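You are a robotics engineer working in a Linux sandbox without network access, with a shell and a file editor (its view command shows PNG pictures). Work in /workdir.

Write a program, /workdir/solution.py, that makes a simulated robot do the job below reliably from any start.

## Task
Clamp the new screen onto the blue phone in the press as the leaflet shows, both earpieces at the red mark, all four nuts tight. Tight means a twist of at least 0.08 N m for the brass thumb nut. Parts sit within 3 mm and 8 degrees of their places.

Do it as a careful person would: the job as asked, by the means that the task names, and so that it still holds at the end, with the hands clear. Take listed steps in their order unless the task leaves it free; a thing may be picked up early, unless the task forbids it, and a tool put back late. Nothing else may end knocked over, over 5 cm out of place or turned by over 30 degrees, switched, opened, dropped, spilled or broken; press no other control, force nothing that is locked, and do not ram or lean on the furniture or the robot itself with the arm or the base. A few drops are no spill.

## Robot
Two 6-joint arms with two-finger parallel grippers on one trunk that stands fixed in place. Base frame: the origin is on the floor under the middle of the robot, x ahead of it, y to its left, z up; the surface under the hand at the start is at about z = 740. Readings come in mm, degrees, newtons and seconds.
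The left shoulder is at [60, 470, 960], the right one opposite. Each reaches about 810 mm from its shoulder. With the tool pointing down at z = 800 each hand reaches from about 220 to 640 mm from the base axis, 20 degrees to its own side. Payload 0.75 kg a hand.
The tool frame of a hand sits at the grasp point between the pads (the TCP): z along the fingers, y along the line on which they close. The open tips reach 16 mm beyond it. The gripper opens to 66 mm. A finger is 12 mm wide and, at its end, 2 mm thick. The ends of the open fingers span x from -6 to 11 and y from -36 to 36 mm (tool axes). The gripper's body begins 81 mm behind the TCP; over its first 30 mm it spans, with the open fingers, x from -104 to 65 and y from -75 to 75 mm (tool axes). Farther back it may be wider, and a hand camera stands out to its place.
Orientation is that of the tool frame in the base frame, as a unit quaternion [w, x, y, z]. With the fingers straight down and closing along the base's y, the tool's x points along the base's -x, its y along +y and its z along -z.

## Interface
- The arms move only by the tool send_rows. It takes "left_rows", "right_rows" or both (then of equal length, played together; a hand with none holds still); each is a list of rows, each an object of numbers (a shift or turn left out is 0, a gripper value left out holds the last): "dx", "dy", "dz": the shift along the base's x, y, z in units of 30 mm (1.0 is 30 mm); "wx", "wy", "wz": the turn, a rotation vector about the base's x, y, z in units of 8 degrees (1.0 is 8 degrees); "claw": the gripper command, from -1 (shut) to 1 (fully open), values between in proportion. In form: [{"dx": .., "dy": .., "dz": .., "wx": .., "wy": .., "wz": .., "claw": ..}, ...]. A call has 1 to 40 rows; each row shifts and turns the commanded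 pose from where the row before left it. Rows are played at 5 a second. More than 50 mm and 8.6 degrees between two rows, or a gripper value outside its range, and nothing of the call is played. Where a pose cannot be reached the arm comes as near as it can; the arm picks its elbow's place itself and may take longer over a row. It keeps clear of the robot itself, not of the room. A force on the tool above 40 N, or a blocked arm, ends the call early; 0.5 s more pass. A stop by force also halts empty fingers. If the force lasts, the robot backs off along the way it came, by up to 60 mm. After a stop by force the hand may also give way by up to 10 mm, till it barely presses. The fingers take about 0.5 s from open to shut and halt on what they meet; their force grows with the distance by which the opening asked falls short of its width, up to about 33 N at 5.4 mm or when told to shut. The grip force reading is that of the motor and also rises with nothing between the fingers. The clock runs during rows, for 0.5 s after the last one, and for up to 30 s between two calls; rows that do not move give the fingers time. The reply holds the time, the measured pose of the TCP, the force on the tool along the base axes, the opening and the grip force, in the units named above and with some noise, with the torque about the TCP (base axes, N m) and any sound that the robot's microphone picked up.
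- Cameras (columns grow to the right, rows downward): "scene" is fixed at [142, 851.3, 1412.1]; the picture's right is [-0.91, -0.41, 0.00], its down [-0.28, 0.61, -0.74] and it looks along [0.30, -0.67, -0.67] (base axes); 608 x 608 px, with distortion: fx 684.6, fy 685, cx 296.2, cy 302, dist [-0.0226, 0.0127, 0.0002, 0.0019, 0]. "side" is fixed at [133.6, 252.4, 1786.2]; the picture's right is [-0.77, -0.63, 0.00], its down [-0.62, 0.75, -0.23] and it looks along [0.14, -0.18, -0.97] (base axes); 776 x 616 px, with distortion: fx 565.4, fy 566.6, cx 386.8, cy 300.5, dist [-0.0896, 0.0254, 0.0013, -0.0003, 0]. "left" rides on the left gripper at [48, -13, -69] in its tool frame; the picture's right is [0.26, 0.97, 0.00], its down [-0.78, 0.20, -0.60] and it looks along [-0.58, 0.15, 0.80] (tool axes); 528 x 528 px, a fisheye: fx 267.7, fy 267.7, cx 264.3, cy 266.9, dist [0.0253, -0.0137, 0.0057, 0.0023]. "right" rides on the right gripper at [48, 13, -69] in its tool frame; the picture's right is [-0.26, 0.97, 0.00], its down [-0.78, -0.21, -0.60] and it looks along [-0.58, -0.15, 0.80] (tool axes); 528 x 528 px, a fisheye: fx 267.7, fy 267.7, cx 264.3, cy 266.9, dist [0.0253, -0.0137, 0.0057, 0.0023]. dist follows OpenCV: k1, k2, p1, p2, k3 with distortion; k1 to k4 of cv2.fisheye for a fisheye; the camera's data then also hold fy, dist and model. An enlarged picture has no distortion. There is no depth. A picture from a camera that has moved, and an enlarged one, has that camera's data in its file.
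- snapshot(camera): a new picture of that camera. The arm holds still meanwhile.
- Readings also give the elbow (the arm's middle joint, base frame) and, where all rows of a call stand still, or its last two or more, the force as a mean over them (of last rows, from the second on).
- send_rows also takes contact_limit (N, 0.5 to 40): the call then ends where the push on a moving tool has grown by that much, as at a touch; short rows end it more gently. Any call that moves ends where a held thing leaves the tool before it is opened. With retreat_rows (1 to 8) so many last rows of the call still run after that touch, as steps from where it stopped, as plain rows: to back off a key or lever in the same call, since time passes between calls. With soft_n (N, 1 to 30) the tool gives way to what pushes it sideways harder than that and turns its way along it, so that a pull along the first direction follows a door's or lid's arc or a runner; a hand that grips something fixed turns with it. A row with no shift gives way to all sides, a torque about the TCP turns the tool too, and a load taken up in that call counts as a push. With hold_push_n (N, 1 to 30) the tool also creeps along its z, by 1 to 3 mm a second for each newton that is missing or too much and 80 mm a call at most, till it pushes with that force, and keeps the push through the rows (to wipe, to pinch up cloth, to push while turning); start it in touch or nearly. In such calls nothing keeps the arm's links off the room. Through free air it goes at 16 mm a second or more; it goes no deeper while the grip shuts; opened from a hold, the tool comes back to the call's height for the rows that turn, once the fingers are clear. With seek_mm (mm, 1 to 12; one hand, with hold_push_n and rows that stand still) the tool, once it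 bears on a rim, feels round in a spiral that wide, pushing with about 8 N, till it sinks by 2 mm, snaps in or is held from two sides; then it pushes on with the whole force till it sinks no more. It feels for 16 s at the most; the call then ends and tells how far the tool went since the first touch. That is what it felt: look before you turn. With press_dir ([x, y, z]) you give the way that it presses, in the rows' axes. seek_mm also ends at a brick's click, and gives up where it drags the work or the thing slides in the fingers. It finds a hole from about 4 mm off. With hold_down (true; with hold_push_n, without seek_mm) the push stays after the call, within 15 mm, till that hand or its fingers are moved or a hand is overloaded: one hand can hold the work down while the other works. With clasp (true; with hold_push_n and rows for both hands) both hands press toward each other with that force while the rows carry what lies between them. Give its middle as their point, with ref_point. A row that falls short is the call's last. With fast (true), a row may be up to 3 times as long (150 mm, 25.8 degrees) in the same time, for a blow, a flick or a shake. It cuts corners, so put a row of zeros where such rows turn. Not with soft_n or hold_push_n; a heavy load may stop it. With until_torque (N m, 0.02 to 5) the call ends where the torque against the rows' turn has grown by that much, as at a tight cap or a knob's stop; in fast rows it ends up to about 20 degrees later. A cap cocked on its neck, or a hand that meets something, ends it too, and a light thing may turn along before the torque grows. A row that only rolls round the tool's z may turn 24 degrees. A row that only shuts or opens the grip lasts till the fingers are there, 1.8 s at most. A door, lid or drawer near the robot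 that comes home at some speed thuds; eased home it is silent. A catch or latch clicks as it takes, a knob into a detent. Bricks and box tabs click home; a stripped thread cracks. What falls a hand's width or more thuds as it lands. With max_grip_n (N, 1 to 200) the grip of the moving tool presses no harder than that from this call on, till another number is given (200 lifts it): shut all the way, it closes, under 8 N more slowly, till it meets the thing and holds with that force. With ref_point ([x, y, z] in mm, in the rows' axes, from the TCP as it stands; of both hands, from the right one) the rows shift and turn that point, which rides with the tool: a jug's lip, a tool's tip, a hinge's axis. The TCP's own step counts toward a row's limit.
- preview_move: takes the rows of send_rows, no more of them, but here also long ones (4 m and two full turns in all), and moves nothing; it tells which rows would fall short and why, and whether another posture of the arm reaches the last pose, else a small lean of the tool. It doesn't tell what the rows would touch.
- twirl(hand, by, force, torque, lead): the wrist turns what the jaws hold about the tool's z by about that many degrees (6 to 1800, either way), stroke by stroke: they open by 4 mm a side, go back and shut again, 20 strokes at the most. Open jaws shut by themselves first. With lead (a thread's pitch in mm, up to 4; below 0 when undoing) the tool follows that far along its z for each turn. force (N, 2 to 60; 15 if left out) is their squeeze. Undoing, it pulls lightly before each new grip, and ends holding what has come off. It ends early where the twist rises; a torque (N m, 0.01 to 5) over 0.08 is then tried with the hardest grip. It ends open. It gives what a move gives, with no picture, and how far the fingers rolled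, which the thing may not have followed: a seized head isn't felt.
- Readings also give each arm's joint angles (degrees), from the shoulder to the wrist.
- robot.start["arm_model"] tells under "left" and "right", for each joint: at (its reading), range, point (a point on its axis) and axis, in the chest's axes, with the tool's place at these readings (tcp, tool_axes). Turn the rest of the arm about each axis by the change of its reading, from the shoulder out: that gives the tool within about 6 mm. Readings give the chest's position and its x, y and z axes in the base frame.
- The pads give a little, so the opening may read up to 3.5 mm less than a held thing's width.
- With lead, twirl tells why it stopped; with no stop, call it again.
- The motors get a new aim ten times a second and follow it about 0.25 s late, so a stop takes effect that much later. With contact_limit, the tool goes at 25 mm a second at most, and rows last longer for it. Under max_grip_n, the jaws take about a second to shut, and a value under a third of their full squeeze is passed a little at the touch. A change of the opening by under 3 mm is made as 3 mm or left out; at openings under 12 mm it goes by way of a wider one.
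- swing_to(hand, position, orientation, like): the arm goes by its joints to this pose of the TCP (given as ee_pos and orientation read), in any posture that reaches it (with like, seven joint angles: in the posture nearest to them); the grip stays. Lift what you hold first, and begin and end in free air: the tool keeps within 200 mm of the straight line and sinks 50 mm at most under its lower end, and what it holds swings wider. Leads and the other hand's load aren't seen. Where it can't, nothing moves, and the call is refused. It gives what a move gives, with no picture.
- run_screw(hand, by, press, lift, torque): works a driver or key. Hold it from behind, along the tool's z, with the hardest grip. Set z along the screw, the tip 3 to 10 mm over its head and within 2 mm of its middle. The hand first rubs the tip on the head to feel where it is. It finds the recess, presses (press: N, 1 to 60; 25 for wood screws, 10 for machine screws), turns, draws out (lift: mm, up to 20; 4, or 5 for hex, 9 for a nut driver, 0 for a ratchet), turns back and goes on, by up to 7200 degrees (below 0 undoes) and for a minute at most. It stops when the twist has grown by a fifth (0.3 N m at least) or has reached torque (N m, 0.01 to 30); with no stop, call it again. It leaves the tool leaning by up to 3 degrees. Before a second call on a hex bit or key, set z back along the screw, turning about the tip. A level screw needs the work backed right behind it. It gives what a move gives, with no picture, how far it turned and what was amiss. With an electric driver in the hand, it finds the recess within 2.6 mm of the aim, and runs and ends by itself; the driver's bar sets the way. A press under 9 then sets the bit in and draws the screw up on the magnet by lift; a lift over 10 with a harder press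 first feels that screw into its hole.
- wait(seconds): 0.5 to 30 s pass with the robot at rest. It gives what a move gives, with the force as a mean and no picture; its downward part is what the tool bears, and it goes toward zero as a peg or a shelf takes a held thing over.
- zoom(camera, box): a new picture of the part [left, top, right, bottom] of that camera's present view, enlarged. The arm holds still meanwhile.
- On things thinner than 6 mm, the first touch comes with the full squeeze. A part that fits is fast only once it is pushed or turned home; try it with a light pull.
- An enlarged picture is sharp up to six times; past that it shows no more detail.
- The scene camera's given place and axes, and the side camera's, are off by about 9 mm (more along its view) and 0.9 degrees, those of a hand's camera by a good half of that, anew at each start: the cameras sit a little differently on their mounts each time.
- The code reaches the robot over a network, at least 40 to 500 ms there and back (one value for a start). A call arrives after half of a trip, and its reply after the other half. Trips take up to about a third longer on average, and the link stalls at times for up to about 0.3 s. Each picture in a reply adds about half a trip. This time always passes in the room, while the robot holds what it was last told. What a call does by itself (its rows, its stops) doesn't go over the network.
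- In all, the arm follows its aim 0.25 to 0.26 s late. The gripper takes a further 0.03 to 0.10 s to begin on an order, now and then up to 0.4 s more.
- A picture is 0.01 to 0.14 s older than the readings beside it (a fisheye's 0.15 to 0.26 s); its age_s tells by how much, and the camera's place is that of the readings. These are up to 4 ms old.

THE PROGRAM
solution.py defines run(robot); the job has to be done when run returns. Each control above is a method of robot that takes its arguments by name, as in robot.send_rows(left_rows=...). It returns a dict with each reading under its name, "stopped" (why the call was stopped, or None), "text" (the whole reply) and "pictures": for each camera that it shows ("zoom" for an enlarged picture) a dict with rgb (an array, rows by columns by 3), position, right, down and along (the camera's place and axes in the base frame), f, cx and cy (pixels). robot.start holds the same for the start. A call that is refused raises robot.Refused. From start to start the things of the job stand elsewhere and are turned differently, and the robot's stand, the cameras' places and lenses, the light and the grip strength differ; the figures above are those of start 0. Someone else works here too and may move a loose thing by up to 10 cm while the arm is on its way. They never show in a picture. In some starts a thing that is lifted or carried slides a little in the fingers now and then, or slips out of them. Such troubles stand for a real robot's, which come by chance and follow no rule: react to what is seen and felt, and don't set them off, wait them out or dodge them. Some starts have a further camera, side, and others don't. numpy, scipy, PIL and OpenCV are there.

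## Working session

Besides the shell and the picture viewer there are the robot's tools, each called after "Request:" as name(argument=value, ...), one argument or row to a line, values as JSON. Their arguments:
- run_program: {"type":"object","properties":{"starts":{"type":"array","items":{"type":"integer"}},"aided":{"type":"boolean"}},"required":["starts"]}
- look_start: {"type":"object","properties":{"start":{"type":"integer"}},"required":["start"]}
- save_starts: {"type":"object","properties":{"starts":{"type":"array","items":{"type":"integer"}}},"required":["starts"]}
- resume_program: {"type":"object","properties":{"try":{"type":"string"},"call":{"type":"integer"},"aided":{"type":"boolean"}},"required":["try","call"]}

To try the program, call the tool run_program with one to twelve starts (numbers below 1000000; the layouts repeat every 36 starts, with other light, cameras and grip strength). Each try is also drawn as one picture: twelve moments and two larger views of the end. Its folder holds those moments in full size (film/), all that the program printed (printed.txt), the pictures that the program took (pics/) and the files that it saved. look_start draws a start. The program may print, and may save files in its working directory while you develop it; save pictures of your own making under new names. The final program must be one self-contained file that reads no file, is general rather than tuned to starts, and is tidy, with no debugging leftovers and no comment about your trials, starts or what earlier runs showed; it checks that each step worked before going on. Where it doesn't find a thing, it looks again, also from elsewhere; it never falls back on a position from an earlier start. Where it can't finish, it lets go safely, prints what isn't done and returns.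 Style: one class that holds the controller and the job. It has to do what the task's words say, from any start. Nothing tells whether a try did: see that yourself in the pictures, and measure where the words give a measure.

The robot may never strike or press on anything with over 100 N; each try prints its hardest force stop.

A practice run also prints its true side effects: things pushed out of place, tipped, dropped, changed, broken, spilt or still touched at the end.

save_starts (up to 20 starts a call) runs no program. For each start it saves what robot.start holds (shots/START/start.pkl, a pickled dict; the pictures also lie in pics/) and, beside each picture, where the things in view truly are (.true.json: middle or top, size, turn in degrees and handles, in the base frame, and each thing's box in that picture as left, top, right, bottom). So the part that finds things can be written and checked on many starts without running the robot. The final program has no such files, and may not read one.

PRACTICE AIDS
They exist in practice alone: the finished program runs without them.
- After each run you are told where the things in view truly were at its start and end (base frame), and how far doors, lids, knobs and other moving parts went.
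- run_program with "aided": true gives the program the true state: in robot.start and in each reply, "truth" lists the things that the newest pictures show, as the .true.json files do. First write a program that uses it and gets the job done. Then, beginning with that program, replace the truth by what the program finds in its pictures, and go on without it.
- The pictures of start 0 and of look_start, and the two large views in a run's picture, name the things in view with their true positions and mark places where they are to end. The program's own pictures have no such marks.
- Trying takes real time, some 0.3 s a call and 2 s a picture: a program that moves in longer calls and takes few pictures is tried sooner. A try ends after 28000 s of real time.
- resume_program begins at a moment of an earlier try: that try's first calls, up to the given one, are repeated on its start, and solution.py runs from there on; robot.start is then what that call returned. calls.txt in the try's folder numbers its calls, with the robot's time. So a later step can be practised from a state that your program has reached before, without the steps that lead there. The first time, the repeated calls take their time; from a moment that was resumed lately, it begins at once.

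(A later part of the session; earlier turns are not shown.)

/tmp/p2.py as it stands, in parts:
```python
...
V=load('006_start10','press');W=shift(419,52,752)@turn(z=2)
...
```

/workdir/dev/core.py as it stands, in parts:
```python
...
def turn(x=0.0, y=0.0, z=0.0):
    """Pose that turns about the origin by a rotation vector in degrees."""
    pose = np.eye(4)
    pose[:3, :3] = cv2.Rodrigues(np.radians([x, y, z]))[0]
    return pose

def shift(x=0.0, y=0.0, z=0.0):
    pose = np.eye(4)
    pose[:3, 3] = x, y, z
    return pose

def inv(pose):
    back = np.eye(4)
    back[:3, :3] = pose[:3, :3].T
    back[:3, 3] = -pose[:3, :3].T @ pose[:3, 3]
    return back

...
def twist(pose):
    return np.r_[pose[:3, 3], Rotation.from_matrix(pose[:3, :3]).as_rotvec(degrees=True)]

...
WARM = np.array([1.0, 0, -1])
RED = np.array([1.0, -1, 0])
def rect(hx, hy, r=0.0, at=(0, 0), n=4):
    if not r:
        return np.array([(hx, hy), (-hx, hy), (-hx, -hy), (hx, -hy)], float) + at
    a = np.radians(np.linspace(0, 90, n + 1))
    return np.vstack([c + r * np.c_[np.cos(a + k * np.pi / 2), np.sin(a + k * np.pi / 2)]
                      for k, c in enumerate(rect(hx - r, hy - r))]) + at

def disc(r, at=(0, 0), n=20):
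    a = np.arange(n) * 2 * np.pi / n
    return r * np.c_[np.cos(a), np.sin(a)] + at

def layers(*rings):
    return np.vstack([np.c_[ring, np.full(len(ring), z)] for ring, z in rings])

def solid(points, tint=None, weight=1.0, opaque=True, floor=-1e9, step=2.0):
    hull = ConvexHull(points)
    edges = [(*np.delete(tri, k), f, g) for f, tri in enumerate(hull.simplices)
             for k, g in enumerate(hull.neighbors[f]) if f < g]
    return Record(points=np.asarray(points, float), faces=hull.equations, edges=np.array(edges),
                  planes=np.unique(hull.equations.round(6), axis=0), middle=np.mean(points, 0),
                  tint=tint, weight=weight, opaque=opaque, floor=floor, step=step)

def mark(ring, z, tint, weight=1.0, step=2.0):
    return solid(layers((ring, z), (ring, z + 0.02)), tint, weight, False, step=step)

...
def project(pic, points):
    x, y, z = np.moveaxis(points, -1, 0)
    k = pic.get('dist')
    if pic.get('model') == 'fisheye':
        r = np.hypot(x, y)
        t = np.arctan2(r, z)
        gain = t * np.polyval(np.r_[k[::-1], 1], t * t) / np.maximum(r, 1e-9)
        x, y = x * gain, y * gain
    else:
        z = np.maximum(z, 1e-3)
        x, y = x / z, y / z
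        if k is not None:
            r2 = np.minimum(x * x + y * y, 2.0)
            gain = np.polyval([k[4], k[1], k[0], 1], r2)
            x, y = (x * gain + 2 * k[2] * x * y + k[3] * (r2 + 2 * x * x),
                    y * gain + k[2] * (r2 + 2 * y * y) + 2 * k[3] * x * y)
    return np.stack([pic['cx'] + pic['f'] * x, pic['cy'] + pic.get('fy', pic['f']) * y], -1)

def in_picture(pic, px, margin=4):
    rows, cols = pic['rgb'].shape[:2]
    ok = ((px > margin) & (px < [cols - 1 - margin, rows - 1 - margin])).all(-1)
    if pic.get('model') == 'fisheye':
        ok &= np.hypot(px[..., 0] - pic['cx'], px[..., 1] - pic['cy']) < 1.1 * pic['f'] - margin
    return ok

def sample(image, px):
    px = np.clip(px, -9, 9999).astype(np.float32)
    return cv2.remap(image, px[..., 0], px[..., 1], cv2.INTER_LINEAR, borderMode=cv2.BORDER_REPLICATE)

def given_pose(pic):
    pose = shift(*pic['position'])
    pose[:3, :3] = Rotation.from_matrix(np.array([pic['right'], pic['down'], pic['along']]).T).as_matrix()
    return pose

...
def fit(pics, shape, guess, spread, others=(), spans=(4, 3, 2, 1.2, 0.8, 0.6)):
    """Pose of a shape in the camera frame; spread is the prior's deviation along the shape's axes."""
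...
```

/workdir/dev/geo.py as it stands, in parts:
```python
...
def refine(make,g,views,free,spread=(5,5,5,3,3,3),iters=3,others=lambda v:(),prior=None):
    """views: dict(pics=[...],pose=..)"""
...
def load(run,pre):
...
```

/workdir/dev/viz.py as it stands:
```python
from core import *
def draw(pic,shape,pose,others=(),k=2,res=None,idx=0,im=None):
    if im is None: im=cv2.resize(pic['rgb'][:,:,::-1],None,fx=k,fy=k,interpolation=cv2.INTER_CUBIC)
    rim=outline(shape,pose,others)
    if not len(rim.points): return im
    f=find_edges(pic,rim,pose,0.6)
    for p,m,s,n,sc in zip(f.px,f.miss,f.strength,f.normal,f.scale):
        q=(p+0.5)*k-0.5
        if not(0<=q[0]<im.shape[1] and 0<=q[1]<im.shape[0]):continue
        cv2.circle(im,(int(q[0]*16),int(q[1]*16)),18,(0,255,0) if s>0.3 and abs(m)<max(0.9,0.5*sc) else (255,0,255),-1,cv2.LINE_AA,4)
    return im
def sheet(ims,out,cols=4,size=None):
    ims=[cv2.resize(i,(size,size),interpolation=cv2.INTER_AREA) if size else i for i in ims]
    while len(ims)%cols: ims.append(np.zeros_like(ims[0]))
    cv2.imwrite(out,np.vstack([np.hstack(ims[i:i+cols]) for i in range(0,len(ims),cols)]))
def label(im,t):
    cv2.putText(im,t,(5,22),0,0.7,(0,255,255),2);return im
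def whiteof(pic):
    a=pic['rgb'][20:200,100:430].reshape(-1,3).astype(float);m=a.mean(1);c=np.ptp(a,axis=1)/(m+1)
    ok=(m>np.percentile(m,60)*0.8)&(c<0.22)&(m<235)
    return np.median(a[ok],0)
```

View /tmp/a.png

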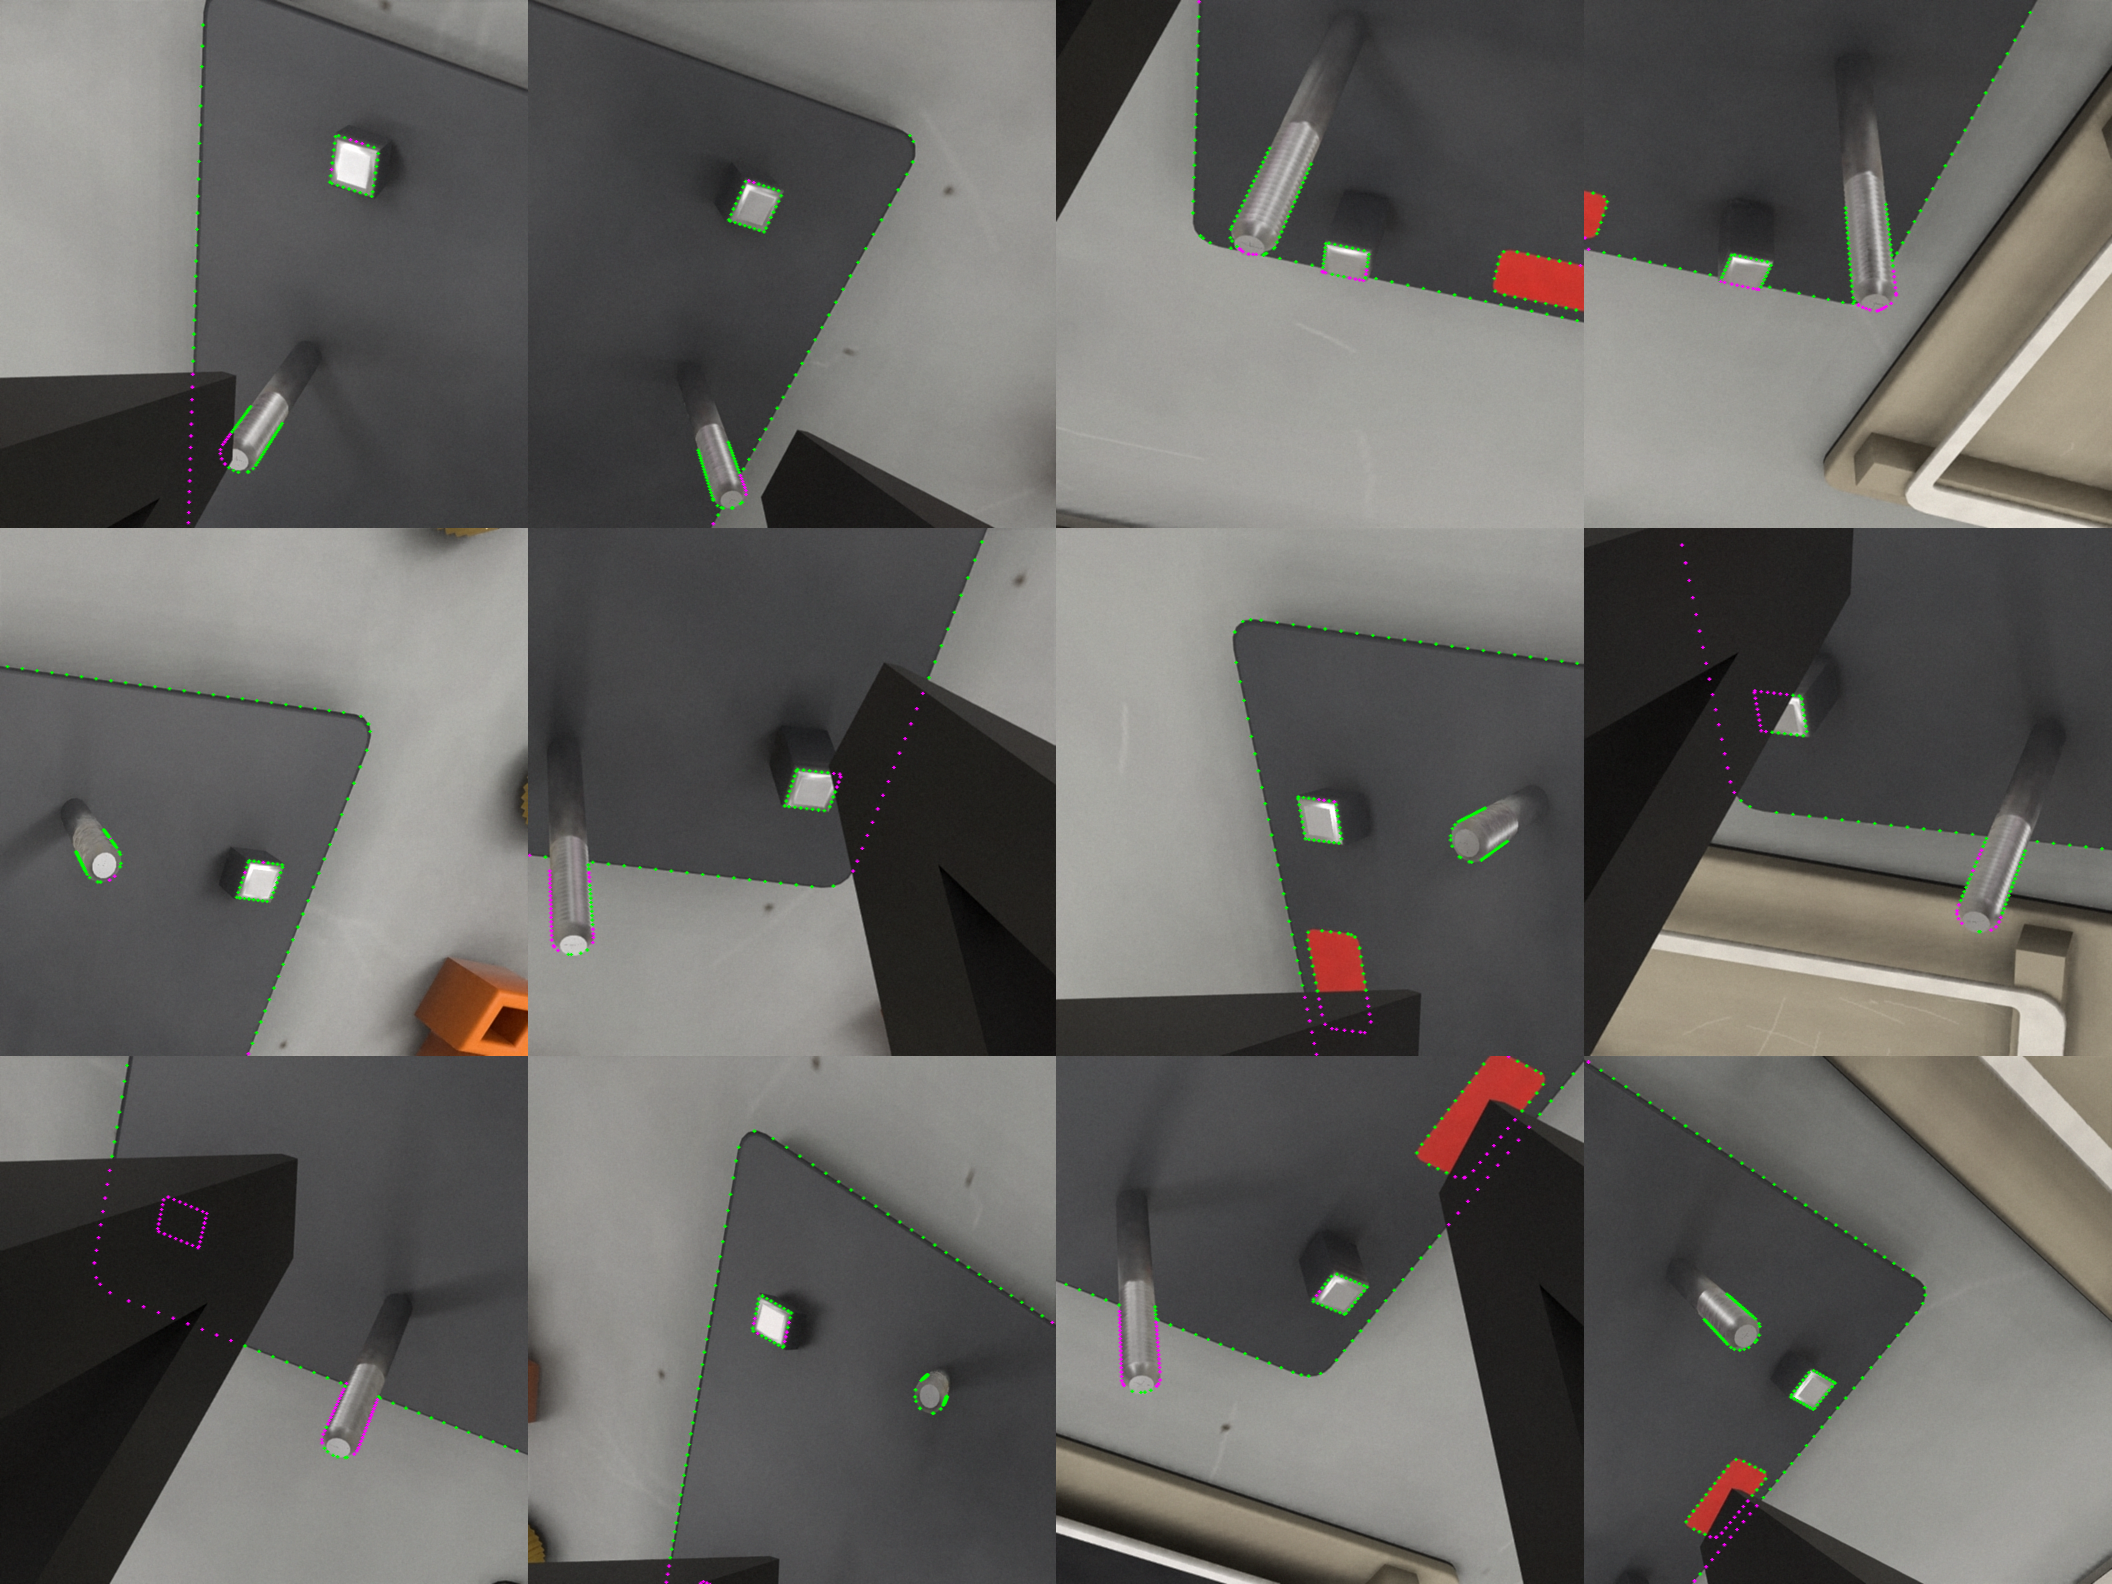

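```bash
cd /workdir; cat > /tmp/c.py <<'E'
import sys; sys.path.insert(0,'/workdir/dev')
from geo import *
def rays(pic,px):
    x=(px[...,0]-pic['cx'])/pic['f'];y=(px[...,1]-pic['cy'])/pic['f'];d=np.hypot(x,y);t=d.copy()
    for _ in range(8): t=d/np.polyval(np.r_[pic['dist'][::-1],1],t*t)
    s=np.sin(t)/np.maximum(d,1e-9);return np.stack([x*s,y*s,np.cos(t)],-1)
for pre in ('press','stop','nut','blue','new'):
  for v in load('006_start10',pre)[:4]:
    f=v['pics'][0]
    for z in v['pics'][1:3]:
        U=np.stack(np.meshgrid(np.arange(528.),np.arange(528.)),-1);px=project(z,rays(f,U));ok=in_picture(z,px,12)&in_picture(f,U,10)
        mag=z['f']/f['f']
        zi=cv2.GaussianBlur(z['rgb'].astype(np.float32).mean(2),(0,0),max(0.3,mag*0.7));w=sample(zi,px);a=f['rgb'].astype(np.float32).mean(2)
        w=cv2.GaussianBlur(w,(0,0),1);a=cv2.GaussianBlur(a,(0,0),1);gy,gx=np.gradient((w+a)/2)
        A=np.c_[gx[ok],gy[ok],w[ok],np.ones(ok.sum()),cv2.Laplacian(w,cv2.CV_32F)[ok]];x=np.linalg.lstsq(A,a[ok],rcond=None)[0]
        print(v['tag'],'mag %.1f'%mag,'fish shifted by',-x[:2],'gain',x[2:],'centre',U[ok].mean(0))
E
python3 /tmp/c.py
```

```text
press_0 mag 0.8 fish shifted by [-0.11 -0.24] gain [ 0.94 -1.19 -0.04] centre [272.59 238.07]
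press_0 mag 2.9 fish shifted by [-0.16 -0.35] gain [ 0.9  -3.48  0.06] centre [191.33 159.72]
press_1 mag 0.5 fish shifted by [-0.    0.02] gain [ 0.98 -1.1  -0.22] centre [263.85 264.97]
press_1 mag 2.7 fish shifted by [-0.41 -0.25] gain [ 0.86  0.5  -0.01] centre [358.52 143.47]
press_2 mag 0.5 fish shifted by [ 0.02 -0.02] gain [ 1.01 -0.47 -0.23] centre [263.85 264.97]
press_2 mag 3.4 fish shifted by [-0.63 -0.5 ] gain [1.09 1.13 0.03] centre [170.44 229.39]
press_3 mag 0.5 fish shifted by [0.01 0.  ] gain [ 1.05  0.95 -0.26] centre [263.85 264.97]
press_3 mag 3.2 fish shifted by [-0.48 -0.43] gain [ 0.98  3.7  -0.07] centre [367.97 203.54]
stop0_0 mag 2.9 fish shifted by [-0.2 -0.5] gain [ 1.01 -6.16  0.26] centre [271.94 197.07]
stop0_1 mag 3.2 fish shifted by [-0.1  -0.37] gain [ 1.05 -5.    0.42] centre [266.48 229.08]
stop0_2 mag 2.2 fish shifted by [-0.37 -0.22] gain [ 1.11 -1.4   0.16] centre [290.65 136.78]
stop1_0 mag 2.9 fish shifted by [-0.28 -0.34] gain [ 1.09 -3.79  0.26] centre [273.46 198.03]
nut0_0 mag 3.6 fish shifted by [-0.64 -0.7 ] gain [ 1.19 -5.   -0.09] centre [260.21 200.86]
nut0_1 mag 4.2 fish shifted by [-0.48 -0.64] gain [ 0.99 -2.47 -0.22] centre [261.94 231.63]
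nut0_2 mag 2.8 fish shifted by [-0.4   0.16] gain [ 1.01 -0.84  0.01] centre [240.29 128.08]
nut0_3 mag 4.2 fish shifted by [-0.2 -0.3] gain [ 1.    6.2  -0.06] centre [285.16 288.16]
blue_0 mag 0.7 fish shifted by [-0.06 -0.26] gain [ 0.92 -2.73 -0.1 ] centre [297.59 231.75]
blue_1 mag 1.1 fish shifted by [-0.2  -0.28] gain [ 1.01 -1.8   0.04] centre [296.   148.74]
blue_2 mag 0.6 fish shifted by [-0.1  -0.02] gain [ 0.94 -0.21 -0.12] centre [291.58 237.89]
blue_3 mag 1.2 fish shifted by [-0.35 -0.46] gain [ 0.86 -3.02  0.01] centre [274.34 251.33]
new_0 mag 0.6 fish shifted by [-0.18 -0.21] gain [ 0.95 -1.17 -0.1 ] centre [236.55 238.24]
new_1 mag 0.7 fish shifted by [-0.23 -0.15] gain [ 1.03  0.27 -0.12] centre [210.27 211.86]
new_2 mag 0.6 fish shifted by [-0.16 -0.26] gain [ 0.93 -1.28 -0.09] centre [242.31 244.05]
```

```bash
cd /workdir; sed -i "s/return np.stack(\[pic\['cx'\] + pic\['f'\] \* x, pic\['cy'\] + pic.get('fy', pic\['f'\]) \* y\], -1)/return np.stack([pic['cx'] + pic['f'] * x, pic['cy'] + pic.get('fy', pic['f']) * y], -1) - 0.5/" dev/core.py; python3 /tmp/p2.py | tail -7
cat > /tmp/p3.py <<'E'
import sys; sys.path.insert(0,'/workdir/dev')
from geo import *
def box(x0,x1,y0,y1): return rect((x1-x0)/2,(y1-y0)/2,0,((x0+x1)/2,(y0+y1)/2))
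def stop(g):
    hub,hole,a0,a1,al,H=g
    pr=lambda r:solid(layers((r,0),(r,H)),WARM,floor=5,step=1)
    return [pr(rect(hub,hub)),pr(box(0,al,a0,a1)),pr(box(a0,a1,0,al)),mark(rect(hole,hole),H,-WARM,0.5,step=1)]
def bar(g):
    hl,hw,H,cr,hx,hr=g
    return [solid(layers((rect(hl,hw,cr),0),(rect(hl,hw,cr),H)),RED,floor=3)]+[mark(disc(hr,(s*hx,0)),H,-RED,step=1) for s in(-1,1)]
def nut(g):
    R,H,r=g
    return [solid(layers((disc(R,n=36),0),(disc(R,n=36),H)),WARM,floor=4,step=1),mark(disc(r),H,-WARM,step=0.7)]
def init(v,sh,offs):
    t=v['e']['thing'];best=None
    for O in offs:
      for dx in(-8,0,8):
        for dy in(-8,0,8):
          W=shift(t['centre'][0]+dx,t['centre'][1]+dy,t['foot_top_z'][0])@turn(z=t['yaw']-3)@O;G=inv(given_pose(v['pics'][0]))@W
          r=fit(v['pics'][:1],sh,G,[10,10,4,1,1,5],spans=(8,6,4,3,2))
          if r and (best is None or r.hits>best.hits): best=r;bo=O
    v['pose']=fit(v['pics'],sh,best.pose,[5,5,5,3,3,3]).pose;print(v['tag'],twist(bo),best.share,twist(given_pose(v['pics'][0])@v['pose']))
ims=[]
g=np.array([7.5,4.5,0,8,22.5,24]);V=load('006_start10','stop')
for v in V: init(v,stop(g),[turn(z=a)@shift(-7.5,-7.5) for a in(0,90,180,270)])
g=refine(stop,g,V,[1,2,3,4,0],iters=4);ims+=[draw(v['pics'][1],stop(g),v['pose'],k=1) for v in V[:4]]
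g=np.array([11.7,14,3.3]);V=load('006_start10','nut')
for v in V: init(v,nut(g),[np.eye(4)])
g=refine(nut,g,V,[2]);ims+=[draw(v['pics'][1],nut(g),v['pose'],k=1) for v in V[:4]]
g=np.array([56,10,10,2,44,4]);V=load('006_start10','bar')
for v in V: init(v,bar(g),[np.eye(4)])
g=refine(bar,g,V,[1,3,4,5]);ims+=[draw(v['pics'][1],bar(g),v['pose'],k=1) for v in V[:4]]
sheet(ims,'/tmp/a.png')
E
python3 /tmp/p3.py
```

```text
[70.11 37.5  14.04 29.96 43.96 50.8  71.79 83.88 12.   67.94  3.69  3.    5.1   1.56] rms 0.232
sd [0.06 0.04 0.11 0.04 0.04 0.64 0.05 0.05 0.04 0.03 0.02 0.02 0.15 0.65]
[-0.14 -0.02 -0.38  0.09  0.11  0.06] [-0.42 -0.07  0.22  0.08  0.13  0.03]
[ 0.03 -0.09 -0.26  0.04  0.18  0.12] [-0.68 -0.43  0.07 -0.06  0.21  0.01]
[-0.2   0.38 -0.15 -0.03  0.14 -0.03] [ 0.44 -0.32 -0.1   0.04 -0.13 -0.06]
[-0.23  0.2  -0.33 -0.16 -0.16 -0.01] [-0.36  0.64  0.73  0.21  0.07  0.05]
[-0.21  0.1  -0.43 -0.04  0.16 -0.01] [ 0.25  0.12  0.14  0.16 -0.04 -0.05]
stop0_0 [  7.5   7.5   0.    0.    0.  180. ] 0.9440993788819876 [273.   160.47 742.41  -3.05   6.87 -26.37]
stop0_1 [  7.5   7.5   0.    0.    0.  180. ] 0.8951722158307756 [283.69 158.23 739.5   -2.34   0.42 -26.6 ]
stop0_2 [  7.5   7.5   0.    0.    0.  180. ] 0.7473118279569892 [279.03 164.97 742.78  -7.74   1.72 -26.08]
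stop1_0 [  7.5   7.5   0.    0.    0.  180. ] 0.8711656441717791 [361.64 209.67 741.54  -2.17   4.34  -2.2 ]
stop1_1 [  7.5   7.5   0.    0.    0.  180. ] 0.9814814814814815 [370.99 207.15 739.67  -1.76   1.41   0.92]
stop1_2 [  7.5   7.5   0.    0.    0.  180. ] 0.8578870087417773 [366.45 217.4  739.23   2.32   2.51  -1.13]
stop1_3 [  7.5   7.5   0.    0.    0.  180. ] 0.8827586206896552 [375.52 210.81 740.91  -0.68   0.15  -0.23]
[ 7.66  4.39 -0.35  7.94 22.21 24.  ] rms 0.112
[ 7.77  4.31 -0.59  7.9  22.03 24.  ] rms 0.106
[ 7.84  4.27 -0.77  7.88 21.9  24.  ] rms 0.095
[ 7.87  4.26 -0.85  7.88 21.84 24.  ] rms 0.090
sd [0.07 0.04 0.12 0.31 0.11]
nut0_0 [0. 0. 0. 0. 0. 0.] 1.0 [284.   -11.82 741.63  -1.69  -2.42 -26.3 ]
nut0_1 [0. 0. 0. 0. 0. 0.] 0.989010989010989 [279.96 -14.25 741.83  -2.15  -2.94 -26.65]
nut0_2 [0. 0. 0. 0. 0. 0.] 1.0 [283.25 -14.68 739.88  -0.    -0.78 -26.48]
nut0_3 [0. 0. 0. 0. 0. 0.] 1.0 [290.35 -16.93 741.79   1.01  -4.4  -28.45]
nut1_0 [0. 0. 0. 0. 0. 0.] 1.0 [ 333.13  -56.99  742.08    1.01   -2.41 -148.11]
nut1_1 [0. 0. 0. 0. 0. 0.] 0.989010989010989 [ 329.9   -60.32  741.95    1.82   -5.23 -148.44]
nut1_2 [0. 0. 0. 0. 0. 0.] 1.0 [ 332.19  -60.53  739.74   -3.12   -0.24 -149.19]
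[11.7  14.    3.31] rms 0.110
[11.7  14.    3.32] rms 0.110
[11.7  14.    3.33] rms 0.110
sd [0.02]
bar0_0 [0. 0. 0. 0. 0. 0.] 0.8571428571428571 [ 265.86 -111.28  740.96   -1.4     0.47  -86.3 ]
bar0_1 [0. 0. 0. 0. 0. 0.] 0.926829268292683 [ 262.87 -111.44  737.96    3.05   -1.62  -86.19]
bar0_2 [0. 0. 0. 0. 0. 0.] 0.9166666666666666 [ 269.55 -114.48  739.2    -2.47   -3.39  -86.46]
bar1_0 [0. 0. 0. 0. 0. 0.] 0.9312977099236641 [ 365.79 -324.02  740.32   -1.02   -3.26   18.41]
bar1_1 [0. 0. 0. 0. 0. 0.] 0.8560606060606061 [ 360.77 -326.26  740.53   -5.07   -2.12   17.38]
bar1_2 [0. 0. 0. 0. 0. 0.] 0.8955223880597015 [ 367.81 -327.9   741.3     1.03    0.04   17.3 ]
[56.    9.91 10.    2.65 44.11  3.86] rms 0.113
[56.    9.84 10.    2.85 44.17  3.78] rms 0.111
[56.    9.81 10.    2.99 44.19  3.75] rms 0.098
sd [0.03 0.14 0.04 0.02]
```

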